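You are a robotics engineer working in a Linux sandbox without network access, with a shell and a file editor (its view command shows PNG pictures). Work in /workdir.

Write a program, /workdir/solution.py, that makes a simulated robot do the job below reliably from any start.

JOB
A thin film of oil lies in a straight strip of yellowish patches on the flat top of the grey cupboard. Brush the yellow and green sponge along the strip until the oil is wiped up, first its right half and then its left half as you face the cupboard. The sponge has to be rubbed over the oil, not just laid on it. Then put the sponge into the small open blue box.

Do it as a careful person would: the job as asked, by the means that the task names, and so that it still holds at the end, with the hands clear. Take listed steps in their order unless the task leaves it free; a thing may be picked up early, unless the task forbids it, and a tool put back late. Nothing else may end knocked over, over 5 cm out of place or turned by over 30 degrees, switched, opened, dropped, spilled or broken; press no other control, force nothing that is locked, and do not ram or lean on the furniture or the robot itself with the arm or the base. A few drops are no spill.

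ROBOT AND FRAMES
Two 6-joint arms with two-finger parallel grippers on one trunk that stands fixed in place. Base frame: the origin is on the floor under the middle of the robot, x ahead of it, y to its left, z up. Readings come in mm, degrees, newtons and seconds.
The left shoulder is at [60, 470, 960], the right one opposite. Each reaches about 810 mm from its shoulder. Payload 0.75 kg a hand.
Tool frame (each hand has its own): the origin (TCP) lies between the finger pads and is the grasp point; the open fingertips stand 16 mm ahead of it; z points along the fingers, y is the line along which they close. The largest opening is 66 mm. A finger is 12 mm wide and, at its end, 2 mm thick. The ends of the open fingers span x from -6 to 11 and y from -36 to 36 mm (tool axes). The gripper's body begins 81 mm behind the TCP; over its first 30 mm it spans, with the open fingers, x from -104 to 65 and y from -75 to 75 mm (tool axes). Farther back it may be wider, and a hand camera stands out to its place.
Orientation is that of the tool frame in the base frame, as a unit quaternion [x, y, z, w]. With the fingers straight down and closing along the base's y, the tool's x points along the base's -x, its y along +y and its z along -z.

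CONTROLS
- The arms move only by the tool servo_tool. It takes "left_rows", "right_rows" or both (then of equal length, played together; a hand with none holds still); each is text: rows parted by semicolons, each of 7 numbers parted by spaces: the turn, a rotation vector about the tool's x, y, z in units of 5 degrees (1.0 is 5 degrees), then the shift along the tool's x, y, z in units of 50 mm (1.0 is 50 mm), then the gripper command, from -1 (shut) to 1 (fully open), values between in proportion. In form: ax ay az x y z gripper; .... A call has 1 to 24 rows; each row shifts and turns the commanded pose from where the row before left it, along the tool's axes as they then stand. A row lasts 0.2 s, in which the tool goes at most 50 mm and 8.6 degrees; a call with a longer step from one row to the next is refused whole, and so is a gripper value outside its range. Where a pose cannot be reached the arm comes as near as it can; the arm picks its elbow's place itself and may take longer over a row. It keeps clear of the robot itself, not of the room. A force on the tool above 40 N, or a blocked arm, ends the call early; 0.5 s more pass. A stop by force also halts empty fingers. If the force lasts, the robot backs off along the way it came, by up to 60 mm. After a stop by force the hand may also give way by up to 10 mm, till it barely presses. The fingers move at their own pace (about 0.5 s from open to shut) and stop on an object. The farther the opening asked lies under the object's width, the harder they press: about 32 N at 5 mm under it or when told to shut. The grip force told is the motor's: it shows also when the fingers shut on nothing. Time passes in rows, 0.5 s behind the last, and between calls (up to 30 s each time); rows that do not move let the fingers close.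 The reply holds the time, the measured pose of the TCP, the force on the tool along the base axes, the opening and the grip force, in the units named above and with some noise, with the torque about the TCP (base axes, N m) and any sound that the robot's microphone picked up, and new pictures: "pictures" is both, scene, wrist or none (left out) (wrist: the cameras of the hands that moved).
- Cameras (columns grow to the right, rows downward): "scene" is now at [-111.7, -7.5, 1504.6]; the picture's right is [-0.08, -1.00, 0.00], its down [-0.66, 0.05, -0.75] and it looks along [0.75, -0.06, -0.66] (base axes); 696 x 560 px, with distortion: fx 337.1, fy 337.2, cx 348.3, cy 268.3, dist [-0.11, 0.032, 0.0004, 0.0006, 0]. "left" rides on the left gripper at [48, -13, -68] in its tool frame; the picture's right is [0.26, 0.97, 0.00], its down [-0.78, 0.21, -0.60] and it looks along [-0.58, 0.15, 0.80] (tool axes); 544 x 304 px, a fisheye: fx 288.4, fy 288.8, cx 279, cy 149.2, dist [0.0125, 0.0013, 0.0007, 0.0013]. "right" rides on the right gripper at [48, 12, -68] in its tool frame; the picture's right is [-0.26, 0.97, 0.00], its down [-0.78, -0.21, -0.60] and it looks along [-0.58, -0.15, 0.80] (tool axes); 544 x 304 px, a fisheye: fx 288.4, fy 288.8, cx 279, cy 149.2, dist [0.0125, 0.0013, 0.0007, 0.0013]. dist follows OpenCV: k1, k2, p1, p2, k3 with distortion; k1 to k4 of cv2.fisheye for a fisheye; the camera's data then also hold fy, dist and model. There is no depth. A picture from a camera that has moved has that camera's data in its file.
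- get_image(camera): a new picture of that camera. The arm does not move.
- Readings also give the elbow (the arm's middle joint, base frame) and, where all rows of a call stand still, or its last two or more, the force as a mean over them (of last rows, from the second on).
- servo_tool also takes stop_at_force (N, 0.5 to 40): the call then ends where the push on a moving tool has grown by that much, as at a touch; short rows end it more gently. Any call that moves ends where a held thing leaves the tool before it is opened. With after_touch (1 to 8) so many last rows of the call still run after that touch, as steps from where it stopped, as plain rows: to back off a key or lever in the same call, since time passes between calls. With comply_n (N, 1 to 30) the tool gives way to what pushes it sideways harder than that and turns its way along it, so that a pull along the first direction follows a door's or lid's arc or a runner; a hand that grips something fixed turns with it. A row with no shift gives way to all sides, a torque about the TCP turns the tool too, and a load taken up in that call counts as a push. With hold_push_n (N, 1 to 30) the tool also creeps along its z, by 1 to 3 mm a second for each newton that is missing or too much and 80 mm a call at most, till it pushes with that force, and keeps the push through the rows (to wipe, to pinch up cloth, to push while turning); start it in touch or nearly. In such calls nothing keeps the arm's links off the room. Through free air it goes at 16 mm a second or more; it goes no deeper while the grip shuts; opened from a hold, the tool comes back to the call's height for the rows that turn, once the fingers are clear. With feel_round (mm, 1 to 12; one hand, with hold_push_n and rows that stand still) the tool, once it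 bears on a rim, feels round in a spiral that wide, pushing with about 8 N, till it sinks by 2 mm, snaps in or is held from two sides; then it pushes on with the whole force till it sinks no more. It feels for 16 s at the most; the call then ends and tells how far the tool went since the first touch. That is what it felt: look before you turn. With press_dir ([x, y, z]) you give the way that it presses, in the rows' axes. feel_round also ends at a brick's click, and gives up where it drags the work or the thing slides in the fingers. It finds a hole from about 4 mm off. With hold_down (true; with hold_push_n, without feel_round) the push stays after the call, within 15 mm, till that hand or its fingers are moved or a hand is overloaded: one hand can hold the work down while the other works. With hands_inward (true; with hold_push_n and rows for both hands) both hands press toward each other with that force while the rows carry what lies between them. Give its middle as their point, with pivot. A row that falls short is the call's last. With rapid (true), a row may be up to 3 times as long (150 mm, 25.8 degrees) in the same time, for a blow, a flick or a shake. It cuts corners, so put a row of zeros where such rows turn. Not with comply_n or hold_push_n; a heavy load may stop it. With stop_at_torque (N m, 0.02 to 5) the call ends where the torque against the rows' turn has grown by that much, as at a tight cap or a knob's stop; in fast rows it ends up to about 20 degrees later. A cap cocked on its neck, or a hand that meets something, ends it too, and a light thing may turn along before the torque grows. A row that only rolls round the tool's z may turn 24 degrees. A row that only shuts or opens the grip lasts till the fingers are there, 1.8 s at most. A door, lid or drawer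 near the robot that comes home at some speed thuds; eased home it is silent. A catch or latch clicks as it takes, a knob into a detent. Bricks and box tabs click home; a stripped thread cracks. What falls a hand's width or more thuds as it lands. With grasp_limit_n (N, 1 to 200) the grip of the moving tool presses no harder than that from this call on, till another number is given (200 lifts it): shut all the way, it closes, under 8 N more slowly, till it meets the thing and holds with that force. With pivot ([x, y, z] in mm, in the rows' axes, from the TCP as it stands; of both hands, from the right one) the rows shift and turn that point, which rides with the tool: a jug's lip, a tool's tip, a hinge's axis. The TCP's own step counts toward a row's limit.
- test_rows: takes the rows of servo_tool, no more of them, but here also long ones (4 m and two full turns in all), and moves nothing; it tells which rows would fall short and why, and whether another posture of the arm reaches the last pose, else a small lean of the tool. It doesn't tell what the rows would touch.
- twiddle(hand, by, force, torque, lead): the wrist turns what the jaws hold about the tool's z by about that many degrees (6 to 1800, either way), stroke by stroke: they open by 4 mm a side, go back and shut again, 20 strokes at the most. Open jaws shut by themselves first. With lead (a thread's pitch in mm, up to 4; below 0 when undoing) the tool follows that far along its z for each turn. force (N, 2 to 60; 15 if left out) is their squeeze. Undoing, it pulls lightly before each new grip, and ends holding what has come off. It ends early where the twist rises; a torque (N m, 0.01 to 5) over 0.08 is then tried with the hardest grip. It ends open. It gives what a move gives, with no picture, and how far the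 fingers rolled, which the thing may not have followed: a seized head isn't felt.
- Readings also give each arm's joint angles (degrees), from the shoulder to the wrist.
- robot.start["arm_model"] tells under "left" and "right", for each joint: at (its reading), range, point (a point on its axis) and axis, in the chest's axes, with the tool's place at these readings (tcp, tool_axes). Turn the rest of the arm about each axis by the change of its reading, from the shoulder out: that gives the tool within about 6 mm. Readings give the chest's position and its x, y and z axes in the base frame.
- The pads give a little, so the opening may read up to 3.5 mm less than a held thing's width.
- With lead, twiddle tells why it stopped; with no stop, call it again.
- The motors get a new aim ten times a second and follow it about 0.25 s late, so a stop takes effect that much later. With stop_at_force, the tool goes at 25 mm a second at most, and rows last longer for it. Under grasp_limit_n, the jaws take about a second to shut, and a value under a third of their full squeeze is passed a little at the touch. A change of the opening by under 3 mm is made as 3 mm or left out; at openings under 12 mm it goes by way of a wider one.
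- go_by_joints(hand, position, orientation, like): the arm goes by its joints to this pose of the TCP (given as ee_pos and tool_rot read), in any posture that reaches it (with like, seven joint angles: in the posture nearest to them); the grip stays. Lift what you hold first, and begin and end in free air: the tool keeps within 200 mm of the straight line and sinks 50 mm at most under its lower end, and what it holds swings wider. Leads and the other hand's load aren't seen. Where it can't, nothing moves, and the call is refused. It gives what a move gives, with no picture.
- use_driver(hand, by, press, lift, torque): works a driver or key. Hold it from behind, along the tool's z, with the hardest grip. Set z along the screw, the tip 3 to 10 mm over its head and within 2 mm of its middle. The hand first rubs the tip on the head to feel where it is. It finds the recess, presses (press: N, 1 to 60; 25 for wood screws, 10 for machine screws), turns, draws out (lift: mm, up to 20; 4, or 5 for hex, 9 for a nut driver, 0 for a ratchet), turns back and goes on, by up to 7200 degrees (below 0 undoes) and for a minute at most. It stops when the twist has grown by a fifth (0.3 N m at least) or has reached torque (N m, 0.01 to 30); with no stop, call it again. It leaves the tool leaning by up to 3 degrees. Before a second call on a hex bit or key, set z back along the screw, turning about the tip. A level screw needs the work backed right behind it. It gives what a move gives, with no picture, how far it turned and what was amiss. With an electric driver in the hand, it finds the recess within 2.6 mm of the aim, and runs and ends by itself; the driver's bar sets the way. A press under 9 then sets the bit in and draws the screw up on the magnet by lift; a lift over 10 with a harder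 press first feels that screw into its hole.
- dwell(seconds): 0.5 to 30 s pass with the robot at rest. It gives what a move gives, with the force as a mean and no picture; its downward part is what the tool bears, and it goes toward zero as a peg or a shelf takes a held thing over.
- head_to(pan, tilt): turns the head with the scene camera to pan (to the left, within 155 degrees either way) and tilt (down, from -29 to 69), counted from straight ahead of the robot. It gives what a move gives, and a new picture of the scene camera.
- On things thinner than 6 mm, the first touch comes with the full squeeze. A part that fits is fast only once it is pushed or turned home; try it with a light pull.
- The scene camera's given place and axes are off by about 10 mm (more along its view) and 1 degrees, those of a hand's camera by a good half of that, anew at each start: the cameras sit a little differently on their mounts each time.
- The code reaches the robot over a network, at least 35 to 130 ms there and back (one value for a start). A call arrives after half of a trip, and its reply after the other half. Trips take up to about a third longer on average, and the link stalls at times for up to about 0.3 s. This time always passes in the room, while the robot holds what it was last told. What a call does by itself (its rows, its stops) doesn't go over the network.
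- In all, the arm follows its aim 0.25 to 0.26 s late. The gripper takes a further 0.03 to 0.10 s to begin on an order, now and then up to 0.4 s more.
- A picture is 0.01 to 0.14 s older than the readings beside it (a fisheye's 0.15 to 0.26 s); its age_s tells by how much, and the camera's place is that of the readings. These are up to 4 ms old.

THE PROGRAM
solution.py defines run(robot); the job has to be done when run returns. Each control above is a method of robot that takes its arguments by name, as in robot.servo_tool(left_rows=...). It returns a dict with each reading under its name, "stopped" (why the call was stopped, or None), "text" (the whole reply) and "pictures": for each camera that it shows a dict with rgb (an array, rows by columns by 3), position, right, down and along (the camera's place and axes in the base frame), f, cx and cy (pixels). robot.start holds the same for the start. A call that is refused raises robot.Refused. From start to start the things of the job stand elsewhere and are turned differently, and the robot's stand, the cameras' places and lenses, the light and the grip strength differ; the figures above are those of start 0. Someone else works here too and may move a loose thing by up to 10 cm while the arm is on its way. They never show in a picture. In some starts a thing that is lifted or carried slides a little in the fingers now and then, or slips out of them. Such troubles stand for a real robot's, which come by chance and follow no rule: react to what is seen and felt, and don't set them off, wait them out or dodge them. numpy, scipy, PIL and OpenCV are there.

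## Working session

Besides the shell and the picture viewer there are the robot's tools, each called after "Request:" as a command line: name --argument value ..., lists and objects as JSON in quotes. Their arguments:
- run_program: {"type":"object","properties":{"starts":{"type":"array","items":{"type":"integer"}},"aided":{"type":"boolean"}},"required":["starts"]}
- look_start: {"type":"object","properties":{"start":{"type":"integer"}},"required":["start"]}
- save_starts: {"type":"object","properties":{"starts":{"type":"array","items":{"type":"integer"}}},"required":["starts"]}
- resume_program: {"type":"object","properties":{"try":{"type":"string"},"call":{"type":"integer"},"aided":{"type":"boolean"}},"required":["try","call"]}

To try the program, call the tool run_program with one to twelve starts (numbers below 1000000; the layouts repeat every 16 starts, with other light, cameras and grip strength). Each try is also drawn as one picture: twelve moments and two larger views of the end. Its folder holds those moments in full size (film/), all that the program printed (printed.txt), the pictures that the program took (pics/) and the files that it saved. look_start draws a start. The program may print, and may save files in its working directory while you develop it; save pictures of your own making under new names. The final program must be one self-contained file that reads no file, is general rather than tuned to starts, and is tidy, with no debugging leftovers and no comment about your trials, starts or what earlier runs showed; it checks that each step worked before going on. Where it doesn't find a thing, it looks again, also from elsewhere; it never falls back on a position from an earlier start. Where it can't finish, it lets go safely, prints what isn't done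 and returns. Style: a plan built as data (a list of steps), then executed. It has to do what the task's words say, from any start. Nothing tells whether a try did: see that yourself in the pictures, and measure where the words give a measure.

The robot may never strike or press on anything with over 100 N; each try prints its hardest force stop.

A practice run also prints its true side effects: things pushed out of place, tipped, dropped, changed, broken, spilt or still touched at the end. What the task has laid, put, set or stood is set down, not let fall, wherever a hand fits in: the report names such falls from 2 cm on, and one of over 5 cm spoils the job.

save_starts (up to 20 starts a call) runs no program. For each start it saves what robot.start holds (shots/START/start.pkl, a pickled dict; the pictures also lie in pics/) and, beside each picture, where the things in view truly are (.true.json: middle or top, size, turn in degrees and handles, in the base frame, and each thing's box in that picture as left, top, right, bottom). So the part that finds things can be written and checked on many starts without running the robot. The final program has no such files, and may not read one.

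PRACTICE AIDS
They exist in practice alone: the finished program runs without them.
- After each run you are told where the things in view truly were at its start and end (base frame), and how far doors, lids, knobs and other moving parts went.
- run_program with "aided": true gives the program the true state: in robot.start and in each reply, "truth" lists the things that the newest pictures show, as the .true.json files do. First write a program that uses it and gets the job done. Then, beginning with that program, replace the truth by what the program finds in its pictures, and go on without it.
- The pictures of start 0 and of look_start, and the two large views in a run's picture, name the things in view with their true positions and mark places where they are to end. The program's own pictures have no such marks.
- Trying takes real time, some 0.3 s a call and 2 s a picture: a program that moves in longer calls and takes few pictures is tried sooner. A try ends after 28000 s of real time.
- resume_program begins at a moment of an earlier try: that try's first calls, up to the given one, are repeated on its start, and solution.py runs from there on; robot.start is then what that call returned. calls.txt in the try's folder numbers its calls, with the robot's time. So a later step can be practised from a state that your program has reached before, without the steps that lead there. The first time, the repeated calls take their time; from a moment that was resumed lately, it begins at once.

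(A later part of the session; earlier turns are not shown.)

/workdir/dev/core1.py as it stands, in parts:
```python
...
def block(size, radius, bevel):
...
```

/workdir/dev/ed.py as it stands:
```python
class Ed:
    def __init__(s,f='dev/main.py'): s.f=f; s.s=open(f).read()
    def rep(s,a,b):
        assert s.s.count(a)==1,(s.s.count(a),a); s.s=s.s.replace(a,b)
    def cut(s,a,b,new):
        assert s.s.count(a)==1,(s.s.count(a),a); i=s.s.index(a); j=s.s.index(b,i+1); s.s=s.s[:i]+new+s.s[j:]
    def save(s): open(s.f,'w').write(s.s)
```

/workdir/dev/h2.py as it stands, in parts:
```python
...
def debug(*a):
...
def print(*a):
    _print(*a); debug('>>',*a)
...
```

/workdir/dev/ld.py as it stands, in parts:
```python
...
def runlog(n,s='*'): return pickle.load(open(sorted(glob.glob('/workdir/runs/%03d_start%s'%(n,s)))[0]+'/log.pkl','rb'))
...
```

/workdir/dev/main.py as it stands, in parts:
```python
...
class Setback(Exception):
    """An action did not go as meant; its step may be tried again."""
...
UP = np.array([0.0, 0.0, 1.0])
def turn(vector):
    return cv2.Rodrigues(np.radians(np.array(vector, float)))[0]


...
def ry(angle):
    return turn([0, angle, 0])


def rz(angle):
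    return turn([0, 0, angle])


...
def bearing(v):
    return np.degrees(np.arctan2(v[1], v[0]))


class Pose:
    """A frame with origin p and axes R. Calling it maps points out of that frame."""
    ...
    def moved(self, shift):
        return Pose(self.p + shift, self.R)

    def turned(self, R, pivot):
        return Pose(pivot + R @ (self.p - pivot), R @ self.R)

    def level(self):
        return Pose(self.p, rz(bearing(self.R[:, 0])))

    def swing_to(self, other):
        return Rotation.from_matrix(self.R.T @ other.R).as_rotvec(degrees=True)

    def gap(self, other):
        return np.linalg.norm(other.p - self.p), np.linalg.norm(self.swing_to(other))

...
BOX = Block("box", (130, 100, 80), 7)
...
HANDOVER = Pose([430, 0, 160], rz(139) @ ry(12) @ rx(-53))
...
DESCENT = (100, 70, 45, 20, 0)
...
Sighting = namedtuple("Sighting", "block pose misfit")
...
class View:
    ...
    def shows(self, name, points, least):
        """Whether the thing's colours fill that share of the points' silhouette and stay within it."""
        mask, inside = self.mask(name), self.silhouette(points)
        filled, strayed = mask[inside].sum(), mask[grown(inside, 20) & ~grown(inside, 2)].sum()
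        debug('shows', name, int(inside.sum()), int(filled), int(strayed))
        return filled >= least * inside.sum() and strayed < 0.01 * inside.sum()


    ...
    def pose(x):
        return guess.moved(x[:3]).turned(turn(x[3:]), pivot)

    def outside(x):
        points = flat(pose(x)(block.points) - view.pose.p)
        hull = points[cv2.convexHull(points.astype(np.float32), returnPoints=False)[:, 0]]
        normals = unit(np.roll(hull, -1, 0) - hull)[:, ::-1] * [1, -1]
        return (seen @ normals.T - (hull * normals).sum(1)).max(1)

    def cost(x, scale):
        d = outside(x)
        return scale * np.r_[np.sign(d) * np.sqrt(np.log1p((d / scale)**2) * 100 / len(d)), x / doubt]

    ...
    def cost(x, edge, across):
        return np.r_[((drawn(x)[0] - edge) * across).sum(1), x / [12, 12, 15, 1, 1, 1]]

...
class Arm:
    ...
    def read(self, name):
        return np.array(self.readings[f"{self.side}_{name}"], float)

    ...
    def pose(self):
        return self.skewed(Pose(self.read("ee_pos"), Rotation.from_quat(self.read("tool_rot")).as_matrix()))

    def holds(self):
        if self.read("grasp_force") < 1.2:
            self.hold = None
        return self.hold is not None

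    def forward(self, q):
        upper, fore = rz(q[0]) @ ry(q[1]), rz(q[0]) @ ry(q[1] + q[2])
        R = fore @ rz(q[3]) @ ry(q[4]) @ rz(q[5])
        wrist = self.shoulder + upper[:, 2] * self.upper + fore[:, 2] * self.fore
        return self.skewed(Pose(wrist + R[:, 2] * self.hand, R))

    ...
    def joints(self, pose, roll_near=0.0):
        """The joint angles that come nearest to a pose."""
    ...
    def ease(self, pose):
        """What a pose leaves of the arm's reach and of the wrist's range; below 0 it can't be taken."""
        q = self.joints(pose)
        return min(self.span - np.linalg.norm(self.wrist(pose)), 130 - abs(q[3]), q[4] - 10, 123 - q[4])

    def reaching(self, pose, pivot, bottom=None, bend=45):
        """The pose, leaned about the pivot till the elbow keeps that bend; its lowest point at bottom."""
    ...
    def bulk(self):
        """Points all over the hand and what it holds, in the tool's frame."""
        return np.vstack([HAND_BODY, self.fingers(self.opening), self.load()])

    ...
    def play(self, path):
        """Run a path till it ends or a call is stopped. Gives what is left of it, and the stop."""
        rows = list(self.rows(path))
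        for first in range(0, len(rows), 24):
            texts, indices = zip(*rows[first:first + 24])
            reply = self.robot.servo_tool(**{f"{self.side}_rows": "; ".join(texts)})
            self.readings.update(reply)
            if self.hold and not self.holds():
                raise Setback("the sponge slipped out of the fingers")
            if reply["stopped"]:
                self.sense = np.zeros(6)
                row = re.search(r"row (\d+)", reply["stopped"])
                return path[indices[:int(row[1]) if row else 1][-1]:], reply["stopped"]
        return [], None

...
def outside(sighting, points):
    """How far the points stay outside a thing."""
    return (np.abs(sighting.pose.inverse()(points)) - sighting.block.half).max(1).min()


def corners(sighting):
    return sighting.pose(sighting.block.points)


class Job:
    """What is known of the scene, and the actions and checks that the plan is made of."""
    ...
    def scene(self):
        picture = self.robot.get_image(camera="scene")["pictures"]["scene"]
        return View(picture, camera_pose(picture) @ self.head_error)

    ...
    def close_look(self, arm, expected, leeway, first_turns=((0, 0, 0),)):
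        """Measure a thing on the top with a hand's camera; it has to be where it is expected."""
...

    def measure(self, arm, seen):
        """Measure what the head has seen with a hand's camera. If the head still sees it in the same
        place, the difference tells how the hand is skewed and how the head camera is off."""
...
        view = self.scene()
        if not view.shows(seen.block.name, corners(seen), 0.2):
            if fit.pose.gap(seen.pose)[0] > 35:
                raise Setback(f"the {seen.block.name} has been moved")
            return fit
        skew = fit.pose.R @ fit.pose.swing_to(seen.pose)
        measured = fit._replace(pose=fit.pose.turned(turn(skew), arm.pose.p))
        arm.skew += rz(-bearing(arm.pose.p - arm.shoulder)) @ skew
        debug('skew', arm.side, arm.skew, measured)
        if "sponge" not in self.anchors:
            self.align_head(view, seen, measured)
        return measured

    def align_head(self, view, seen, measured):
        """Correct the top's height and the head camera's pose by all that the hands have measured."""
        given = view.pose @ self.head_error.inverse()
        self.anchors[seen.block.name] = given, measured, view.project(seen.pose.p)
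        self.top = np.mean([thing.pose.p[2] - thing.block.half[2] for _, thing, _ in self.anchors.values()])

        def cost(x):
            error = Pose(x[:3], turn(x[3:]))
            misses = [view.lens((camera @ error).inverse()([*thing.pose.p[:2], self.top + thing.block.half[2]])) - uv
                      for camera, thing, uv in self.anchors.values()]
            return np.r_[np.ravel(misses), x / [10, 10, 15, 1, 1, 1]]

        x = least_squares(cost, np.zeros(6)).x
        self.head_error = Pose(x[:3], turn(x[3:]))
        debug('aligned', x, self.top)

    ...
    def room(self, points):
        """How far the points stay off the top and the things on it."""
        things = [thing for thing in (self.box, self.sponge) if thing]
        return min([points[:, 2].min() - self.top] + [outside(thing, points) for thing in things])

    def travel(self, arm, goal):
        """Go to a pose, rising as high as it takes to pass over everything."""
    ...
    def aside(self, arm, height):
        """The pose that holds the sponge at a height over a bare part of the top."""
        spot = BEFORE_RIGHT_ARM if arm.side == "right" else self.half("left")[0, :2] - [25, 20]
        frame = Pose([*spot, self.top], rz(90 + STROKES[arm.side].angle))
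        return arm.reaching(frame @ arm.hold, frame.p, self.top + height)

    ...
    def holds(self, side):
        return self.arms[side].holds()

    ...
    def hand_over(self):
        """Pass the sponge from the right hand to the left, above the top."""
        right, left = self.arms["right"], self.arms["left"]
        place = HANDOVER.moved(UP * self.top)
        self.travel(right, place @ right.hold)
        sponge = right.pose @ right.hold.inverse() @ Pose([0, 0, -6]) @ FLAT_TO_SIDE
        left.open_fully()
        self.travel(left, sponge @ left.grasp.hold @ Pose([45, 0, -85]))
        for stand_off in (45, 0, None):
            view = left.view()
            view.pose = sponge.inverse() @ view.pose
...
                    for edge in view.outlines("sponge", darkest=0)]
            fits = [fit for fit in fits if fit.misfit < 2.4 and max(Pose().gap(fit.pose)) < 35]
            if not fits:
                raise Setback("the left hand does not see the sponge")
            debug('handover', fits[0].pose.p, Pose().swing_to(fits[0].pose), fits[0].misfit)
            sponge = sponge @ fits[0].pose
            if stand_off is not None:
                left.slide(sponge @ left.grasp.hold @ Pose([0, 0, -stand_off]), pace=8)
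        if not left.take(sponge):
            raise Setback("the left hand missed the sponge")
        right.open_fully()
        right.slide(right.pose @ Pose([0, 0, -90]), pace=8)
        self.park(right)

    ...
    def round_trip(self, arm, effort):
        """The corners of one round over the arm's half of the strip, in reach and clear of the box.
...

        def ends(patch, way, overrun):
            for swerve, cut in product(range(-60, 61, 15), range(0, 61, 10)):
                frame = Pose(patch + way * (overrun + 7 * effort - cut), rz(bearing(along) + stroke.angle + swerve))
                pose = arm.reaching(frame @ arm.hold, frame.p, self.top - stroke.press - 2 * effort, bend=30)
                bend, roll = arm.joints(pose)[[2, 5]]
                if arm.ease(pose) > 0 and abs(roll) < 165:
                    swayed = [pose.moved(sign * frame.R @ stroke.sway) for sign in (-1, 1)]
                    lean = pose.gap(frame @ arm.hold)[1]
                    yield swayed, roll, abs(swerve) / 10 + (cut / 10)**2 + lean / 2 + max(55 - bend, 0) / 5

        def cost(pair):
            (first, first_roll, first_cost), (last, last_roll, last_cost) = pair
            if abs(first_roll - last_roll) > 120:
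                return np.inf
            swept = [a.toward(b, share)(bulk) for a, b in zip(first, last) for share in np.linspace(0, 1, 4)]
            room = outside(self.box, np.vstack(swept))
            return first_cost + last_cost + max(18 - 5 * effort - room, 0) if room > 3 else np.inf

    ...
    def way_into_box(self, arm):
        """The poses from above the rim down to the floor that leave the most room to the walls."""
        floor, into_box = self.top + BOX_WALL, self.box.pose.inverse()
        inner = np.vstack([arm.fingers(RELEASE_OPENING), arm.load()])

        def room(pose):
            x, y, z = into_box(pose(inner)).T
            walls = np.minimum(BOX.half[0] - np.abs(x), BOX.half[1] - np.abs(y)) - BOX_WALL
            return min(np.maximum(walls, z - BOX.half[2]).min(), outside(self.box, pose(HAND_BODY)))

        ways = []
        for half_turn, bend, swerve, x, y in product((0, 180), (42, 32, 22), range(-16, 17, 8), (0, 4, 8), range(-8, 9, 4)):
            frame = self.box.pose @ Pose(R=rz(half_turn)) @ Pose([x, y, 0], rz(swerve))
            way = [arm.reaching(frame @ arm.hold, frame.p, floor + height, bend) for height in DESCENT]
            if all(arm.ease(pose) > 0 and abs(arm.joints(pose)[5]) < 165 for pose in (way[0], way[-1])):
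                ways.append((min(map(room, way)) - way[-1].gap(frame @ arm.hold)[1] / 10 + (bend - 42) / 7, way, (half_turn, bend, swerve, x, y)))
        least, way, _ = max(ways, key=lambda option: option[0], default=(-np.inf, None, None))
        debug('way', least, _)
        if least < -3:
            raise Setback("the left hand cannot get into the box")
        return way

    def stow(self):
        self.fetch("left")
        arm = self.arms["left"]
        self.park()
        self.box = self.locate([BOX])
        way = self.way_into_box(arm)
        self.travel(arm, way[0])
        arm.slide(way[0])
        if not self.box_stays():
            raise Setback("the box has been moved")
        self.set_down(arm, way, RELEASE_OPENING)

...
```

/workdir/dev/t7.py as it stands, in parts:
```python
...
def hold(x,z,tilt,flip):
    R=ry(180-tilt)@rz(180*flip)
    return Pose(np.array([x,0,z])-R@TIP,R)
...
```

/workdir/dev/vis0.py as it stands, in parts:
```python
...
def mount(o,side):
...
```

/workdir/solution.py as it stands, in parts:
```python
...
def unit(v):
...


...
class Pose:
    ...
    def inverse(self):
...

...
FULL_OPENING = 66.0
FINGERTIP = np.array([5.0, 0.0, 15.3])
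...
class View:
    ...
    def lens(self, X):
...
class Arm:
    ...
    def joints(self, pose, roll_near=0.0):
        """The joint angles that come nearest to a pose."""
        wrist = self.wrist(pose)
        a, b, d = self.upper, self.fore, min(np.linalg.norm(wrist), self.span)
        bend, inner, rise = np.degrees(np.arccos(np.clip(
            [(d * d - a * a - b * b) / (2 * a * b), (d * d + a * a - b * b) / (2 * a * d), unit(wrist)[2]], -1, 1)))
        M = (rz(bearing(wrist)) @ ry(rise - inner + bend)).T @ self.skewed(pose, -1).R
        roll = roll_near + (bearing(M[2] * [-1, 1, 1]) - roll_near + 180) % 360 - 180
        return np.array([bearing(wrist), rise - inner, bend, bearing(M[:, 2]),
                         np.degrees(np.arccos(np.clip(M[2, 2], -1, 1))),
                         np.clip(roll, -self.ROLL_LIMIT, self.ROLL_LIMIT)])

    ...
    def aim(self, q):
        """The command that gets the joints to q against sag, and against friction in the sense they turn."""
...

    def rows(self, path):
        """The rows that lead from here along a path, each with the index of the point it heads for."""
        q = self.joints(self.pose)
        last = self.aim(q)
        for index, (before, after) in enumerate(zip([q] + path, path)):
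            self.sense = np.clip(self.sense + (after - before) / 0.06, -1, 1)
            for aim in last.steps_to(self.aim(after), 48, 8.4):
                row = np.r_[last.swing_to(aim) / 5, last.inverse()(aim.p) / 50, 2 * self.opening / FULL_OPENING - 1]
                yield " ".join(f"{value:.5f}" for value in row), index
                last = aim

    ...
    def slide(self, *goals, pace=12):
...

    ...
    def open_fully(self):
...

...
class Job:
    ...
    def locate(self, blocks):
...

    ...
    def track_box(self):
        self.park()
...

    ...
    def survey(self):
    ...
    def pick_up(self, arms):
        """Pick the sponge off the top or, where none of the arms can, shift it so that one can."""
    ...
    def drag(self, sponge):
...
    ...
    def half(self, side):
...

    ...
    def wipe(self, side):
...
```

```bash
cd /workdir; cat > /tmp/e.py <<'E'
exec(open('dev/ed.py').read())
e=Ed()
e.cut('    def measure(self, arm, seen):','    def align_head','''    def measure(self, arm, seen):
        """Measure what the head has seen with a hand's camera. Its slant tells how the hand is skewed
        and, if the head still sees it in the same place, its place tells how the head camera is off."""
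        fit = self.close_look(arm, seen, 120, [(0, 0, 0), (5, 0, 0), (-5, 0, 0), (0, 5, 0), (0, -5, 0)])
        view = self.scene()
        unmoved = view.shows(seen.block.name, corners(seen), 0.2)
        if not unmoved and fit.pose.gap(seen.pose)[0] > 50:
            raise Setback(f"the {seen.block.name} has been moved")
        skew = fit.pose.R @ fit.pose.swing_to(seen.pose if unmoved else fit.pose.level())
        measured = fit._replace(pose=fit.pose.turned(turn(skew), arm.pose.p))
        arm.skew += rz(-bearing(arm.pose.p - arm.shoulder)) @ skew
        debug('skew', arm.side, arm.skew, measured, 'gap', fit.pose.gap(seen.pose)[0])
        if unmoved and "sponge" not in self.anchors:
            self.align_head(view, seen, measured)
        return measured

''')
e.save()
E
python3 /tmp/e.py; for s in 205 200 209; do echo "--- $s"; sed -n '/INJECT\|MOVED/,$p' runs/024_start$s/debug.txt | grep -v "close sponge\|shows box\|STOP" | cut -c1-170; done
```

```text
--- 205
[21] >> MOVED to [580.0, -13.0, 916.0]
[23] cands [(15, 0.31, 0.03), (32, 0.85, 0.49)]
[23] found sponge sponge15 [578.9 -21.8 921.8] hd -75.6 mis 0.31 ERR [-1.1 -8.8  5.8]
[30] cands [(15, 0.33, 0.02), (32, 1.12, 0.48)]
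[30] found sponge sponge15 [552.  -29.1 921.8] hd -56.1 mis 0.33 ERR [-1.  -8.1  5.8]
[37] cands [(32, 0.25, 0.05)]
[37] found sponge sponge32 [529.5 -57.9 938.3] hd -45.3 mis 0.25 ERR [ 0.5 -6.9  5.3]
[44] cands [(15, 0.25, 0.0)]
[44] found sponge sponge15 [497.2 -91.4 921.8] hd -46.1 mis 0.25 ERR [ 1.2 -7.4  5.8]
[51] cands [(32, 0.25, 0.0)]
[51] found sponge sponge32 [ 467.6 -122.8  938.3] hd -47.4 mis 0.25 ERR [-3.4 -7.8  5.3]
[58] cands [(15, 0.31, 0.03)]
[58] found sponge sponge15 [ 432.1 -153.4  921.8] hd -47.8 mis 0.31 ERR [-3.9 -5.4  5.8]
[63] shows sponge 1748 1649 0
[63] skew right [ 0.6  0.8 -2.5] sponge15 [ 435.8 -143.7  920. ] hd -47.8 mis 0.25 ERR [-0.2  4.3  4. ]
[63] aligned [-3.6 -5.  17.2  0.6 -0.1  0.3] 905.40
[80] == find the oil
[84] found oil [[464, 29], [467, 77], [465, 126], [468, 176]]
[84] == wipe the right half of the strip
[85] stroke [([467.0, -34.0, 920.0], [457.0, -34.0, 920.0], 0.0), ([468.0, 45.0, 920.0], [458.0, 48.0, 920.0], 3.8)] 3.84
[93] oil right 0.005 1.00
[93] == pass the sponge to the left hand
[96] handover [ 6.6 -5.  -2.9] [ 0.7 -1.5  0.2] 1.25
[98] handover [-3.2  0.6 -1.9] [ 1.5  0.9 -1.5] 1.51
[100] handover [-4.1 -0.9  0.6] [-2.9  1.1  0.8] 1.97
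[104] == wipe the left half of the strip
[106] stroke [([442.0, 104.0, 950.0], [464.0, 81.0, 950.0], 0.0), ([447.0, 247.0, 950.0], [469.0, 224.0, 950.0], 0.0)] 0.00
[118] oil left 0.003 1.00
[118] == put the sponge into the box and take the hands away
[119] cands [(40, 0.38, 0.0)]
[119] found box box40 [606.  307.7 945.4] hd 66.5 mis 0.38 ERR [ 8.  -9.3  5.4]
[119] way 5.11 (0, 32, 0, 0, -8)
[141] left behind 3334 4929
[143] cands [(40, 0.42, 0.0)]
[143] found box box40 [608.3 304.  945.4] hd 68.5 mis 0.42 ERR [ 6.3 -9.   5.4]
[144] shows sponge 1716 538 0
[144] >> Done: the oil is wiped up and the sponge is in the box.
[146] closeup
--- 200
[75] >> INJECT ('left half', 'left', 4)
[77] >> [485.0, 34.0, 916.0]
[78] >> Setback in 'wipe the left half of the strip': the sponge slipped out of the fingers
[82] oil left 0.020 0.14
[82] == wipe the left half of the strip
[84] cands [(15, 0.29, 0.06)]
[84] found sponge sponge15 [486.3  34.2 916.6] hd -48.7 mis 0.29 ERR [1.3 0.2 0.6]
[92] cands [(15, 0.31, 0.05)]
[92] found sponge sponge15 [454.3 -93.4 916.6] hd -57.7 mis 0.31 ERR [ 2.3 -0.4  0.6]
[95] shows sponge 1262 1190 0
[95] skew right [ 0.9 -2.8  2.2] sponge15 [450.2 -93.2 914.1] hd 122.3 mis 0.24 ERR [-1.8 -0.2 -1.9]
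[116] handover [ 9.9 -6.   9.3] [-0.1 -1.4  1.9] 1.07
[118] handover [-5.7 -2.6  0.2] [-0.1  0.8 -1.6] 1.56
[120] handover [-1.3 -0.6  1.8] [ 0.1 -1.6 -0.6] 1.68
[126] stroke [([437.0, 2.0, 944.0], [460.0, -21.0, 944.0], 2.5), ([439.0, 160.0, 944.0], [462.0, 138.0, 944.0], 0.0)] 2.49
[139] oil left 0.009 1.00
[139] == put the sponge into the box and take the hands away
[140] cands [(40, 0.29, 0.0)]
[140] found box box40 [584.2 244.4 941.1] hd 29.9 mis 0.29 ERR [1.2 2.4 1.1]
[140] way 7.00 (0, 42, 0, 4, 0)
[164] left behind 3450 4011
[166] cands [(40, 0.31, 0.01)]
[166] found box box40 [585.7 244.8 941.1] hd 29.7 mis 0.31 ERR [1.7 2.8 1.1]
[167] shows sponge 1311 252 0
[167] >> Done: the oil is wiped up and the sponge is in the box.
[169] closeup
--- 209
[76] >> INJECT ('put the', 'left', 1)
[78] >> [391.0, 195.0, 947.0]
[79] >> Setback in 'put the sponge into the box and take the hands away': the sponge slipped out of the fingers
[83] cands [(40, 1.05, 0.0)]
[83] found box box40 [474.  250.6 939.7] hd -52.3 mis 1.05 ERR [ 3.   2.6 -0.3]
[84] shows sponge 1704 0 617
[84] == put the sponge into the box and take the hands away
[86] cands [(15, 1.11, 0.37), (47, 0.31, 0.07)]
[86] found sponge sponge47 [393.  198.7 946.7] hd 39.5 mis 0.31 ERR [ 2.   3.7 -0.3]
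[93] cands [(15, 0.23, 0.0)]
[93] found sponge sponge15 [345.3 158.  915.2] hd 39.9 mis 0.23 ERR [ 2.3  3.  -0.8]
[100] cands [(15, 0.23, 0.0)]
[100] found sponge sponge15 [374.8  33.1 915.2] hd 32.5 mis 0.23 ERR [ 1.8  2.1 -0.8]
[104] shows sponge 1423 1095 0
[104] skew right [ 0.5  0.4 -0.2] sponge15 [377.   28.7 918.3] hd 32.5 mis 0.39 ERR [ 4.  -2.3  2.3]
[126] handover [ 5.3 -5.5  1.1] [ 1.8  2.1 -3.2] 1.40
[128] handover [-3.1  0.3  0.4] [ 2.7  1.1 -0.8] 1.56
[130] handover [-0.8 -0.8  0.2] [0.9 0.1 0.8] 1.73
[136] cands [(40, 0.27, 0.0)]
[136] found box box40 [472.8 250.  939.7] hd -52.8 mis 0.27 ERR [ 1.8  2.  -0.3]
[136] way 7.00 (0, 42, 0, 0, 0)
[158] left behind 3730 4166
[160] cands [(40, 0.32, 0.01)]
[160] found box box40 [474.9 246.5 939.7] hd -52.8 mis 0.32 ERR [ 1.9  1.5 -0.3]
[161] shows sponge 1691 483 0
[161] >> Done: the oil is wiped up and the sponge is in the box.
[163] closeup
```

```bash
cd /workdir; sed -i 's/        for _ in range(8):\r\?$/        for _ in range(10):/' dev/main.py; cat > dev/t27.py <<'E'
exec(open('dev/ld.py').read())
import multiprocessing as mp
S=runlog(24,207)[0][2]
class R: start=S
def one(seed):
    global debug
    rng=np.random.default_rng(seed); J=Job(R); D={}
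    debug=lambda *a:D.__setitem__(a[0]+str(len(D)),a[1:])
    while 1:
        x,y=rng.uniform(405,525),rng.uniform(-80,35); J.strip=np.array([[x,y+50*i,900] for i in range(4)])
        J.box=Sighting(BOX,Pose([rng.uniform(370,690),rng.uniform(180,450),940],rz(rng.uniform(0,180))),0)
        if outside(J.box,J.strip)>45: break
    out=[]
    for s,A in J.arms.items():
        A.hold=A.grasp.hold; A.opening=A.grasp.opening; A.skew=rng.normal(0,2.5,3)
        try:
            if A.ease(J.aside(A,150))<0: out.append(s+' aside')
            t=J.round_trip(A,0)
            if A.ease(A.reaching(t[0],t[0].p,925,bend=30))<0: out.append(s+' approach')
        except Setback as e: out.append(str(e))
    try: J.way_into_box(A)
    except Setback as e: out.append(str(e))
    A.hold=None; A.opening=66
    for d in (280,250):
        T=J.box.pose.p; Rm=rz(bearing(T-A.shoulder))@ry(180); P=A.reaching(Pose(T-Rm@A.mount(UP*d),Rm),T)
        if A.ease(P)<0 or J.room(P(A.bulk()))<25: out.append('look %d %.0f %.0f'%(d,A.ease(P),J.room(P(A.bulk()))))
    return seed,J.strip[0,:2],J.box.pose.p[:2],round(bearing(J.box.pose.R[:,0])),round(outside(J.box,J.strip)),[round(float(v[1] if 'stroke' in k else v[0]),1) for k,v in D.items()],out
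with mp.Pool(2) as P:
    r=P.map(one,range(int(sys.argv[1])))
for o in r:
    if o[-1] or o[-2][-1]<2 or max(o[-2][:-1])>22: print(*o)
print(len(r),sum(bool(o[-1]) for o in r))
E
time python3 dev/t27.py 160
```

```text
Still running in the background as job /tmp/bash_jobs.1000/0706958a8b56 (pid 5707).
```

```bash
ps aux | grep t27 | head; cat /tmp/bash_jobs.1000/0706958a8b56/std*
```

```text
agent     5933  0.0  0.0   4320  2620 ?        S    07:55   0:00 grep t27
```

```bash
cat /tmp/bash_jobs.1000/0706958a8b56/std*
```

```text
real	24m28.139s
user	48m4.300s
sys	0m0.998s
0 [481.4 -49. ] [383.1 184.5] 146 63 [0.0, 30.3, 7.0] []
4 [518.2 -21.2] [682.4 201.8] 109 129 [6.0, 1.2, -0.4] []
55 [495.4   1. ] [673.1 198.3] 88 123 [2.9, 0.0, -5.8] ['the left hand cannot get into the box']
56 [492.1 -78.1] [683.9 375.6] 98 209 [0.0, 3.6, -0.6] []
57 [487.1 -26.1] [639.2 271.9] 71 125 [2.8, 0.0, 0.2] []
81 [457.1 -55.7] [661.9 344.8] 80 217 [0.0, 0.0, -0.0] []
94 [433.8  10.7] [601.1 192.4] 59 78 [0.8, 0.0, -1.8] []
116 [425.7  20.8] [676.3 436.7] 91 207 [1.1, 0.0, -1.3] []
125 [507.2 -23.2] [494.9 228.5] 18 51 [4.9, 28.7, 7.0] []
144 [500.1 -73.1] [465.9 204.9] 53 54 [1.1, 27.0, 7.0] []
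160 1
```

```bash
cd /workdir; cat > /tmp/e.py <<'E'
exec(open('dev/ed.py').read())
e=Ed()
e.rep('''    def forward(self, q):''','''    def check_hold(self):
        if not self.holds():
            raise Setback("the sponge slipped out of the fingers")

    def placing(self, frame):
        """The tool's pose that puts the held sponge at a frame."""
        self.check_hold()
        return frame @ self.hold

    def forward(self, q):''')
e.rep('''            if self.hold and not self.holds():
                raise Setback("the sponge slipped out of the fingers")
''','''            if self.hold:
                self.check_hold()
''')
e.rep('''                return path[indices[:int(row[1]) if row else 1][-1]:], reply["stopped"]''','''                begun = indices[:max(int(row[1]), 1) if row else 1]
                return path[begun[-1]:], reply["stopped"]''')
e.rep('arm.reaching(frame @ arm.hold, frame.p, self.top + height)','arm.reaching(arm.placing(frame), frame.p, self.top + height)')
e.rep('''        place = HANDOVER.moved(UP * self.top)
        self.travel(right, place @ right.hold)
''','''        self.travel(right, right.placing(HANDOVER.moved(UP * self.top)))
''')
e.cut('        def ends(patch, way, overrun):','        def cost(pair):','''        def ends(patch, way, overrun):
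            for swerve, cut in product(range(-60, 61, 15), range(0, 61, 10)):
                frame = Pose(patch + way * (overrun + 7 * effort - cut),
                             rz(bearing(along) + stroke.angle + swerve))
                upright = arm.placing(frame)
                pose = arm.reaching(upright, frame.p, self.top - stroke.press - 2 * effort, bend=30)
                bend, roll = arm.joints(pose)[[2, 5]]
                if arm.ease(pose) > 0 and abs(roll) < 165:
                    swayed = [pose.moved(sign * frame.R @ stroke.sway) for sign in (-1, 1)]
                    strain = pose.gap(upright)[1] / 2 + max(55 - bend, 0) / 5
                    yield swayed, roll, abs(swerve) / 10 + (cut / 10)**2 + strain

''')
e.cut('        ways = []\n','    def stow(self):','''        ways = []
        placements = product((0, 180), range(-16, 17, 8), (0, 4, 8), range(-8, 9, 4))
        for (half_turn, swerve, x, y), bend in product(placements, (42, 32, 22)):
            frame = self.box.pose @ Pose(R=rz(half_turn)) @ Pose([x, y, 0], rz(swerve))
            upright = arm.placing(frame)
            way = [arm.reaching(upright, frame.p, floor + height, bend) for height in DESCENT]
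            if all(arm.ease(pose) > 0 and abs(arm.joints(pose)[5]) < 165 for pose in (way[0], way[-1])):
                least = min(map(room, way))
                if least > -5:
                    ways.append((least - way[-1].gap(upright)[1] / 10 + (bend - 42) / 7, way))
        if not ways:
            raise Setback("the hand cannot get into the box")
        debug('way', max(w[0] for w in ways))
        return max(ways, key=lambda option: option[0])[1]

''')
e.save()
E
python3 /tmp/e.py; cat > dev/build.sh <<'E'
grep -v '^ *debug(' dev/main.py > solution.py
E
sh dev/build.sh; grep -n debug solution.py; awk 'length>110{print FILENAME":"NR": "length}' solution.py; python3 -m pyflakes solution.py; python3 -c "import ast;ast.parse(open('solution.py').read())"; sed -n '/^# -* the job/,$p' solution.py
```

```text
solution.py:457: 116
solution.py:517: 116
solution.py:684: 117
# ---------------------------------------------------------------- the job

def outside(sighting, points):
    """How far the points stay outside a thing."""
    return (np.abs(sighting.pose.inverse()(points)) - sighting.block.half).max(1).min()


def corners(sighting):
    return sighting.pose(sighting.block.points)


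class Job:
    """What is known of the scene, and the actions and checks that the plan is made of."""

    def __init__(self, robot):
        readings = dict(robot.start)
        self.robot = robot
        self.arms = {side: Arm(robot, side, readings) for side in ("right", "left")}
        self.top = CUPBOARD_HEIGHT
        self.box = self.sponge = self.strip = None
        self.head_error, self.anchors = Pose(), {}
        self.wipes = {"right": 0, "left": 0}

    # Looking.

    def scene(self):
        picture = self.robot.get_image(camera="scene")["pictures"]["scene"]
        return View(picture, camera_pose(picture) @ self.head_error)

    def viewpoints(self):
        """Views of the cupboard's top: from the head, then from the free hands."""
        yield self.scene()
        for pan, tilt in ((-15, 52), (15, 52), (0, 45)):
            self.robot.head_to(pan=pan, tilt=tilt)
            yield self.scene()
        for arm in self.arms.values():
            if not arm.holds():
                for share in (0.6, 0.1):
                    self.aim_camera(arm, np.array([480, share * arm.shoulder[1], self.top]), 340)
                    view = arm.view()
                    self.park(arm)
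                    yield view

    def search(self, name, finder):
        for view in self.viewpoints():
            found = finder(view)
            if found is not None:
                return found
        raise Setback(f"the {name} is nowhere to be seen")

    def locate(self, blocks):
        return self.search(blocks[0].name, lambda view: find_block(view, blocks, self.top))

    def box_stays(self, least=0.3):
        return self.scene().shows("box", corners(self.box), least)

    def track_box(self):
        self.park()
        if not self.box_stays():
            self.box = self.locate([BOX])

    def aim_camera(self, arm, target, distance):
        R = rz(bearing(target - arm.shoulder)) @ ry(180)
        self.travel(arm, arm.reaching(Pose(target - R @ arm.mount(UP * distance), R), target))

    def close_look(self, arm, expected, leeway, first_turns=((0, 0, 0),)):
        """Measure a thing on the top with a hand's camera; it has to be where it is expected."""
        view = arm.view()
        for edge in view.outlines(expected.block.name):
            fit = fit_block(view, edge, expected.block, expected.pose.level(), [500, 500, 8, 3, 3, 30],
                            arm.pose.p, first_turns)
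            if fit.misfit < 1.5 and max(expected.pose.gap(fit.pose)) < leeway and fit.pose.R[2, 2] > 0.97:
                return fit
        raise Setback(f"the {expected.block.name} is no longer where it was")

    def measure(self, arm, seen):
        """Measure what the head has seen with a hand's camera. Its slant tells how the hand is skewed
        and, if the head still sees it in the same place, its place tells how the head camera is off."""
        fit = self.close_look(arm, seen, 120, [(0, 0, 0), (5, 0, 0), (-5, 0, 0), (0, 5, 0), (0, -5, 0)])
        view = self.scene()
        unmoved = view.shows(seen.block.name, corners(seen), 0.2)
        if not unmoved and fit.pose.gap(seen.pose)[0] > 50:
            raise Setback(f"the {seen.block.name} has been moved")
        skew = fit.pose.R @ fit.pose.swing_to(seen.pose if unmoved else fit.pose.level())
        measured = fit._replace(pose=fit.pose.turned(turn(skew), arm.pose.p))
        arm.skew += rz(-bearing(arm.pose.p - arm.shoulder)) @ skew
        if unmoved and "sponge" not in self.anchors:
            self.align_head(view, seen, measured)
        return measured

    def align_head(self, view, seen, measured):
        """Correct the top's height and the head camera's pose by all that the hands have measured."""
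        given = view.pose @ self.head_error.inverse()
        self.anchors[seen.block.name] = given, measured, view.project(seen.pose.p)
        self.top = np.mean([thing.pose.p[2] - thing.block.half[2] for _, thing, _ in self.anchors.values()])

        def cost(x):
            error = Pose(x[:3], turn(x[3:]))
            misses = [view.lens((camera @ error).inverse()([*thing.pose.p[:2], self.top + thing.block.half[2]])) - uv
                      for camera, thing, uv in self.anchors.values()]
            return np.r_[np.ravel(misses), x / [10, 10, 15, 1, 1, 1]]

        x = least_squares(cost, np.zeros(6)).x
        self.head_error = Pose(x[:3], turn(x[3:]))

    # Moving about.

    def room(self, points):
        """How far the points stay off the top and the things on it."""
        things = [thing for thing in (self.box, self.sponge) if thing]
        return min([points[:, 2].min() - self.top] + [outside(thing, points) for thing in things])

    def travel(self, arm, goal):
        """Go to a pose, rising as high as it takes to pass over everything."""
        if arm.ease(goal) < 0:
            raise Setback(f"the {arm.side} arm cannot reach {goal.p.round()}")
        if max(arm.pose.gap(goal)) < 10:
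            return
        bulk = arm.bulk()
        for height in self.top + np.arange(0, 241, 20):
            up, over = (end.moved(UP * max(height - end.p[2], 0)) for end in (arm.pose, goal))
            arc = arm.arc(up, over)
            if all(self.room(arm.forward(q)(bulk)) > 20 for q in [arm.joints(up)] + arc):
                break
        arm.follow(arm.line([arm.pose, up], 15) + arc + arm.line([over, goal], 15))

    def aside(self, arm, height):
        """The pose that holds the sponge at a height over a bare part of the top."""
        spot = BEFORE_RIGHT_ARM if arm.side == "right" else self.half("left")[0, :2] - [25, 20]
        frame = Pose([*spot, self.top], rz(90 + STROKES[arm.side].angle))
        return arm.reaching(arm.placing(frame), frame.p, self.top + height)

    def park(self, *arms):
        """Take the hands out of the head camera's view of the top."""
        for arm in arms or sorted(self.arms.values(), key=Arm.holds):
            self.travel(arm, self.aside(arm, 150) if arm.holds() else arm.home)

    # Steps and their checks.

    def survey(self):
        left = self.arms["left"]
        self.robot.head_to(pan=0, tilt=45)
        for arm in self.arms.values():
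            arm.view()
        self.park()
        self.box = self.locate([BOX])
        for distance in (280, 250):
            self.aim_camera(left, self.box.pose.p, distance)
            self.box = self.measure(left, self.box)
        self.park()
        self.box = self.locate([BOX])

    def surveyed(self):
        return "box" in self.anchors and self.box_stays()

    def fetch(self, side):
        """Get the sponge into that hand, from wherever it is."""
        for _ in range(10):
            if self.holds(side):
                return
            if self.holds("right"):
                self.hand_over()
            else:
                self.pick_up([self.arms[name] for name in (side, "right")])
        raise Setback(f"the sponge does not get into the {side} hand")

    def holds(self, side):
        return self.arms[side].holds()

    def pick_up(self, arms):
        """Pick the sponge off the top or, where none of the arms can, shift it so that one can."""
        def hover(arm, frame):
            return frame.moved(UP * 80) @ arm.grasp.hold

        self.track_box()
        seen = self.sponge = self.locate(SPONGE)
        options = [(arm, seen.pose @ Pose(R=rz(half_turn))) for arm, half_turn in product(arms, (0, 180))]
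        options = [(arm, frame) for arm, frame in options if arm.grasp.block is seen.block
                   and frame.R[:, 0] @ (frame.p - arm.shoulder) >= 0
                   and arm.ease(frame.moved(UP * 30) @ arm.grasp.hold) > 5
                   and outside(self.box, (frame @ arm.grasp.hold)(arm.bulk())) > 15]
        if not options:
            return self.drag(seen)
        arm, frame = options[0]
        arm.open_fully()
        self.travel(arm, arm.reaching(hover(arm, frame), frame.p, bend=35))
        sponge = self.measure(arm, seen._replace(pose=frame))

        tip, tilt = arm.grasp.hold(FINGERTIP), arm.grasp.hold.R
        away = np.sign(frame.R[:, 1] @ (arm.shoulder - frame.p)) or 1
        for y, z, roll, pace in (ROLL_IN if seen.block is FLAT else [(0, 45, 0, 20)]) + [(0, 0, 0, 4)] * 2:
            R = rx(-away * roll) @ tilt
            arm.slide(sponge.pose @ Pose(tip + [0, away * y, z] - R @ FINGERTIP, R), pace=pace)
            sponge = self.close_look(arm, sponge, 15)
        miss = (sponge.pose.inverse() @ arm.pose)(FINGERTIP) - tip
        if np.linalg.norm(miss) > 10 or not arm.take(sponge.pose):
            raise Setback("the fingers did not get round the sponge")
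        self.sponge = None
        arm.slide(arm.pose.moved(UP * 45), pace=8)

    def drag(self, sponge):
        """Press the fingertips on the sponge and draw it toward the right arm; if it stands, tip it flat."""
        start = sponge.pose(UP * (sponge.block.half[2] - 9))
        shift = np.r_[BEFORE_RIGHT_ARM - start[:2], 0]
        shift = unit(shift) * min(np.linalg.norm(shift), 130)
        if sponge.block is not FLAT:
            across = sponge.pose.R[:, sponge.block.half.argmin()]
            shift = across * np.copysign(60, across @ shift)
        for arm in sorted(self.arms.values(), key=lambda arm: np.linalg.norm(start - arm.shoulder)):
            poses = [arm.reaching(Pose(tip, rz(bearing(tip - arm.shoulder))) @ pointing(np.zeros(3), 15), tip)
                     for tip in (start + UP * 60, start, start + shift, start + shift + UP * 60)]
            swept = [pose(arm.bulk()) for a, b in zip(poses, poses[1:]) for pose in a.steps_to(b, 20, 20)]
            if min(map(arm.ease, poses)) > 0 and outside(self.box, np.vstack(swept)) > 5:
                arm.set_opening(20)
                self.travel(arm, poses[0])
                arm.slide(*poses[1:], pace=6)
                return
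        raise Setback("neither hand can get at the sponge")

    def hand_over(self):
        """Pass the sponge from the right hand to the left, above the top."""
        right, left = self.arms["right"], self.arms["left"]
        self.travel(right, right.placing(HANDOVER.moved(UP * self.top)))
        sponge = right.pose @ right.hold.inverse() @ Pose([0, 0, -6]) @ FLAT_TO_SIDE
        left.open_fully()
        self.travel(left, sponge @ left.grasp.hold @ Pose([45, 0, -85]))
        for stand_off in (45, 0, None):
            view = left.view()
            view.pose = sponge.inverse() @ view.pose
            fits = [fit_block(view, edge, ON_SIDE, Pose(), [12, 12, 12, 1, 4, 2], np.zeros(3))
                    for edge in view.outlines("sponge", darkest=0)]
            fits = [fit for fit in fits if fit.misfit < 2.4 and max(Pose().gap(fit.pose)) < 35]
            if not fits:
                raise Setback("the left hand does not see the sponge")
            sponge = sponge @ fits[0].pose
            if stand_off is not None:
                left.slide(sponge @ left.grasp.hold @ Pose([0, 0, -stand_off]), pace=8)
        if not left.take(sponge):
            raise Setback("the left hand missed the sponge")
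        right.open_fully()
        right.slide(right.pose @ Pose([0, 0, -90]), pace=8)
        self.park(right)

    def find_oil(self):
        self.park()
        self.strip = self.search("oil", lambda view: find_strip(view, self.top))

    def oil_found(self):
        return self.strip is not None

    def half(self, side):
        count = len(self.strip)
        return self.strip[:(count + 1) // 2] if side == "right" else self.strip[count // 2:]

    def round_trip(self, arm, effort):
        """The corners of one round over the arm's half of the strip, in reach and clear of the box.
        With more effort it is longer, presses deeper and comes nearer to the box."""
        patches, along = self.half(arm.side), unit(self.strip[-1] - self.strip[0])
        stroke, bulk = STROKES[arm.side], arm.bulk()

        def ends(patch, way, overrun):
            for swerve, cut in product(range(-60, 61, 15), range(0, 61, 10)):
                frame = Pose(patch + way * (overrun + 7 * effort - cut),
                             rz(bearing(along) + stroke.angle + swerve))
                upright = arm.placing(frame)
                pose = arm.reaching(upright, frame.p, self.top - stroke.press - 2 * effort, bend=30)
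                bend, roll = arm.joints(pose)[[2, 5]]
                if arm.ease(pose) > 0 and abs(roll) < 165:
                    swayed = [pose.moved(sign * frame.R @ stroke.sway) for sign in (-1, 1)]
                    strain = pose.gap(upright)[1] / 2 + max(55 - bend, 0) / 5
                    yield swayed, roll, abs(swerve) / 10 + (cut / 10)**2 + strain

        def cost(pair):
            (first, first_roll, first_cost), (last, last_roll, last_cost) = pair
            if abs(first_roll - last_roll) > 120:
                return np.inf
            swept = [a.toward(b, share)(bulk) for a, b in zip(first, last) for share in np.linspace(0, 1, 4)]
            room = outside(self.box, np.vstack(swept))
            return first_cost + last_cost + max(18 - 5 * effort - room, 0) if room > 3 else np.inf

        pairs = product(ends(patches[0], -along, stroke.before), ends(patches[-1], along, stroke.beyond))
        best = min(pairs, key=cost, default=None)
        if best is None or cost(best) == np.inf:
            raise Setback(f"the {arm.side} hand has no room to wipe")
        (first, *_), (last, *_) = best
        return [first[0], *last, *last, first[1]]

    def wipe(self, side):
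        self.fetch(side)
        arm = self.arms[side]
        self.track_box()
        trip = self.round_trip(arm, min(self.wipes[side], 2))
        self.travel(arm, arm.reaching(trip[0], trip[0].p, self.top + 25, bend=30))
        if not self.box_stays(least=0):
            raise Setback("the box has been moved")
        arm.slide(*trip * ROUNDS_PER_WIPE, trip[-1].moved(UP * 40), pace=10)
        self.wipes[side] += 1

    def wiped(self, side):
        """Whether that half has been rubbed and shows no oil; if it is partly hidden, rubbed twice."""
        if not self.wipes[side]:
            return False
        self.park()
        points, yellow, bare = oil_map(self.scene(), self.top)
        spots = (np.linalg.norm(points[:, :, None] - self.half(side), axis=3) < 21).any(2)
        return yellow[spots].max() < 0.022 and (bare[spots].all() or self.wipes[side] > 1)

    def way_into_box(self, arm):
        """The poses from above the rim down to the floor that leave the most room to the walls."""
        floor, into_box = self.top + BOX_WALL, self.box.pose.inverse()
        inner = np.vstack([arm.fingers(RELEASE_OPENING), arm.load()])

        def room(pose):
            x, y, z = into_box(pose(inner)).T
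            walls = np.minimum(BOX.half[0] - np.abs(x), BOX.half[1] - np.abs(y)) - BOX_WALL
            return min(np.maximum(walls, z - BOX.half[2]).min(), outside(self.box, pose(HAND_BODY)))

        ways = []
        placements = product((0, 180), range(-16, 17, 8), (0, 4, 8), range(-8, 9, 4))
        for (half_turn, swerve, x, y), bend in product(placements, (42, 32, 22)):
            frame = self.box.pose @ Pose(R=rz(half_turn)) @ Pose([x, y, 0], rz(swerve))
            upright = arm.placing(frame)
            way = [arm.reaching(upright, frame.p, floor + height, bend) for height in DESCENT]
            if all(arm.ease(pose) > 0 and abs(arm.joints(pose)[5]) < 165 for pose in (way[0], way[-1])):
                least = min(map(room, way))
                if least > -5:
                    ways.append((least - way[-1].gap(upright)[1] / 10 + (bend - 42) / 7, way))
        if not ways:
            raise Setback("the hand cannot get into the box")
        return max(ways, key=lambda option: option[0])[1]

    def stow(self):
        self.fetch("left")
        arm = self.arms["left"]
        self.park()
        self.box = self.locate([BOX])
        way = self.way_into_box(arm)
        self.travel(arm, way[0])
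        arm.slide(way[0])
        if not self.box_stays():
            raise Setback("the box has been moved")
        self.set_down(arm, way, RELEASE_OPENING)

    def set_down(self, arm, way, opening):
        """Lower the sponge along a way, come back up and see that it has stayed behind."""
        resting = way[-1](arm.load())
        for _ in range(3):
            for pose in way[1:]:
                arm.slide(pose, pace=6)
            arm.draw_off(way[2], opening)
            arm.slide(way[1], way[0], pace=8)
            view = arm.view()
            if view.mask("sponge").sum() < 1.8 * view.silhouette(resting).sum():
                return
        raise Setback("the sponge clings to the fingers")

    def stowed(self):
        """Whether the sponge shows within the box's rim, and nowhere beyond it."""
        if self.holds("left") or self.holds("right"):
            return False
        self.park()
        self.box = self.locate([BOX])
        return self.scene().shows("sponge", corners(self.box)[BOX.points[:, 2] > 0], 0.03)

    def back_off(self):
        """After a setback, draw the empty hands back from whatever they are near."""
        for arm in self.arms.values():
            if not arm.holds() and arm.pose.gap(arm.home)[0] > 30:
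                arm.set_opening(max(arm.opening, RELEASE_OPENING))
                if arm.grasp.block is FLAT:
                    arm.open_fully()
                arm.slide(arm.pose.moved(UP * 40 - arm.pose.R[:, 2] * 20), pace=6)
        self.park()

    def let_go(self):
        """Set the sponge down on the strip, if a hand holds it, and take the hands away."""
        for arm in self.arms.values():
            if arm.holds():
                way = [self.aside(arm, height) for height in DESCENT]
                self.travel(arm, way[0])
                self.set_down(arm, way, FULL_OPENING)
        self.back_off()


# ---------------------------------------------------------------- the plan

Step = namedtuple("Step", "name action check arguments")
PLAN = [
    Step("find the box", Job.survey, Job.surveyed, ()),
    Step("pick up the sponge", Job.fetch, Job.holds, ("right",)),
    Step("find the oil", Job.find_oil, Job.oil_found, ()),
    Step("wipe the right half of the strip", Job.wipe, Job.wiped, ("right",)),
    Step("pass the sponge to the left hand", Job.fetch, Job.holds, ("left",)),
    Step("wipe the left half of the strip", Job.wipe, Job.wiped, ("left",)),
    Step("put the sponge into the box and take the hands away", Job.stow, Job.stowed, ()),
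]
ATTEMPTS = 4


def perform(job, step):
    """Repeat a step's action until its check passes; False if it never does."""
    set_back = False
    for attempt in range(ATTEMPTS + 1):
        try:
            if set_back:
                set_back = False
                job.back_off()
            if step.check(job, *step.arguments):
                return True
            if attempt < ATTEMPTS:
                step.action(job, *step.arguments)
        except (Setback, job.robot.Refused) as reason:
            print(f"Setback in '{step.name}': {reason}")
            set_back = True
    return False


def run(robot):
    job = Job(robot)
    for index, step in enumerate(PLAN):
        if not perform(job, step):
            try:
                job.let_go()
            except (Setback, robot.Refused) as reason:
                print(f"Could not clear the hands: {reason}")
            print("Not done: " + "; ".join(step.name for step in PLAN[index:]))
            return
    print("Done: the oil is wiped up and the sponge is in the box.")
python3.13: No module named pyflakes
```

```bash
cd /workdir; cat > /tmp/e.py <<'E'
exec(open('dev/ed.py').read())
e=Ed()
e.rep('''        bend, inner, rise = np.degrees(np.arccos(np.clip(
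            [(d * d - a * a - b * b) / (2 * a * b), (d * d + a * a - b * b) / (2 * a * d), unit(wrist)[2]], -1, 1)))
''','''        cosines = (d**2 - a**2 - b**2) / (2 * a * b), (d**2 + a**2 - b**2) / (2 * a * d), unit(wrist)[2]
        bend, inner, rise = np.degrees(np.arccos(np.clip(cosines, -1, 1)))
''')
e.rep('''        last = self.aim(q)
''','''        last, grip = self.aim(q), 2 * self.opening / FULL_OPENING - 1
''')
e.rep('last.inverse()(aim.p) / 50, 2 * self.opening / FULL_OPENING - 1]','last.inverse()(aim.p) / 50, grip]')
e.cut('''        def cost(x):
            error = Pose(x[:3], turn(x[3:]))''','        x = least_squares(cost, np.zeros(6)).x','''        def miss(camera, thing, uv):
            return view.lens(camera.inverse()([*thing.pose.p[:2], self.top + thing.block.half[2]])) - uv

        def cost(x):
            error = Pose(x[:3], turn(x[3:]))
            misses = [miss(camera @ error, thing, uv) for camera, thing, uv in self.anchors.values()]
            return np.r_[np.ravel(misses), x / [10, 10, 15, 1, 1, 1]]

''')
e.rep('"""The pose that holds the sponge at a height over a bare part of the top."""','"""The pose that holds the sponge at a height over the top, away from the box."""')
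e.rep('"""Set the sponge down on the strip, if','"""Set the sponge down on the top, if')
e.rep('arm.slide(arm.pose.moved(UP * 40 - arm.pose.R[:, 2] * 20), pace=6)','arm.slide(arm.pose @ Pose([0, 0, -60]), pace=6)')
e.rep('''        """Whether that half has been rubbed and shows no oil; if it is partly hidden, rubbed twice."""
        if not self.wipes[side]:
            return False
''','''        """Whether that half has been rubbed and shows no oil; if it is partly hidden, rubbed twice.
        A faint tinge that outlasts more and more rubbing is taken for the top's own."""
        wipes = self.wipes[side]
        if not wipes:
            return False
''')
e.rep('yellow[spots].max() < 0.022 and (bare[spots].all() or self.wipes[side] > 1)','yellow[spots].max() < 0.014 + 0.008 * wipes and (bare[spots].all() or wipes > 1)')
e.rep('''    def survey(self):
''','''    def survey(self):
        """Find the box, and measure it from near by to tie the cameras and the left arm together."""
''')
e.rep('''    def wipe(self, side):
''','''    def wipe(self, side):
        """Rub the sponge to and fro along that half of the strip."""
''')
e.rep('''    def stow(self):
''','''    def stow(self):
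        """Stand the sponge on the floor of the box."""
''')
e.cut('    def pick_up(self, arms):','        tip, tilt = arm.grasp.hold(FINGERTIP)','''    def pick_up(self, arms):
        """Pick the sponge off the top or, where none of the arms can, shift it so that one can."""
        self.track_box()
        seen = self.sponge = self.locate(SPONGE)
        for arm, half_turn in product(arms, (0, 180)):
            frame = seen.pose @ Pose(R=rz(half_turn))
            grip = frame @ arm.grasp.hold
            if (arm.grasp.block is seen.block and frame.R[:, 0] @ (frame.p - arm.shoulder) >= 0
                    and arm.ease(grip.moved(UP * 30)) > 5 and outside(self.box, grip(arm.bulk())) > 15):
                return self.grasp(arm, seen._replace(pose=frame))
        return self.drag(seen)

    def grasp(self, arm, seen):
        """Steer the fingers round the sponge by the hand's camera, close them and lift."""
        frame = seen.pose
        arm.open_fully()
        self.travel(arm, arm.reaching(frame.moved(UP * 80) @ arm.grasp.hold, frame.p, bend=35))
        sponge = self.measure(arm, seen)
''')
e.save()
E
python3 /tmp/e.py; sh dev/build.sh; awk 'length>110{print FILENAME":"NR": "length}' solution.py; python3 - <<'E'
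import ast,re
s=open('/workdir/solution.py').read(); t=ast.parse(s)
names=set()
for n in ast.walk(t):
    if isinstance(n,(ast.FunctionDef,ast.ClassDef)): names.add(n.name)
    if isinstance(n,ast.Name) and isinstance(n.ctx,ast.Store): names.add(n.id)
    if isinstance(n,ast.alias): names.add(n.asname or n.name)
print([n for n in names if len(re.findall(r'\b%s\b'%n,s))<2])
E
tail -c 100 solution.py | xxd | tail -1; grep -c debug solution.py; wc -l solution.py
```

```text
['ON_END', '__call__', 'run', '__matmul__']
0
1019 solution.py
bash: xxd: command not found
```

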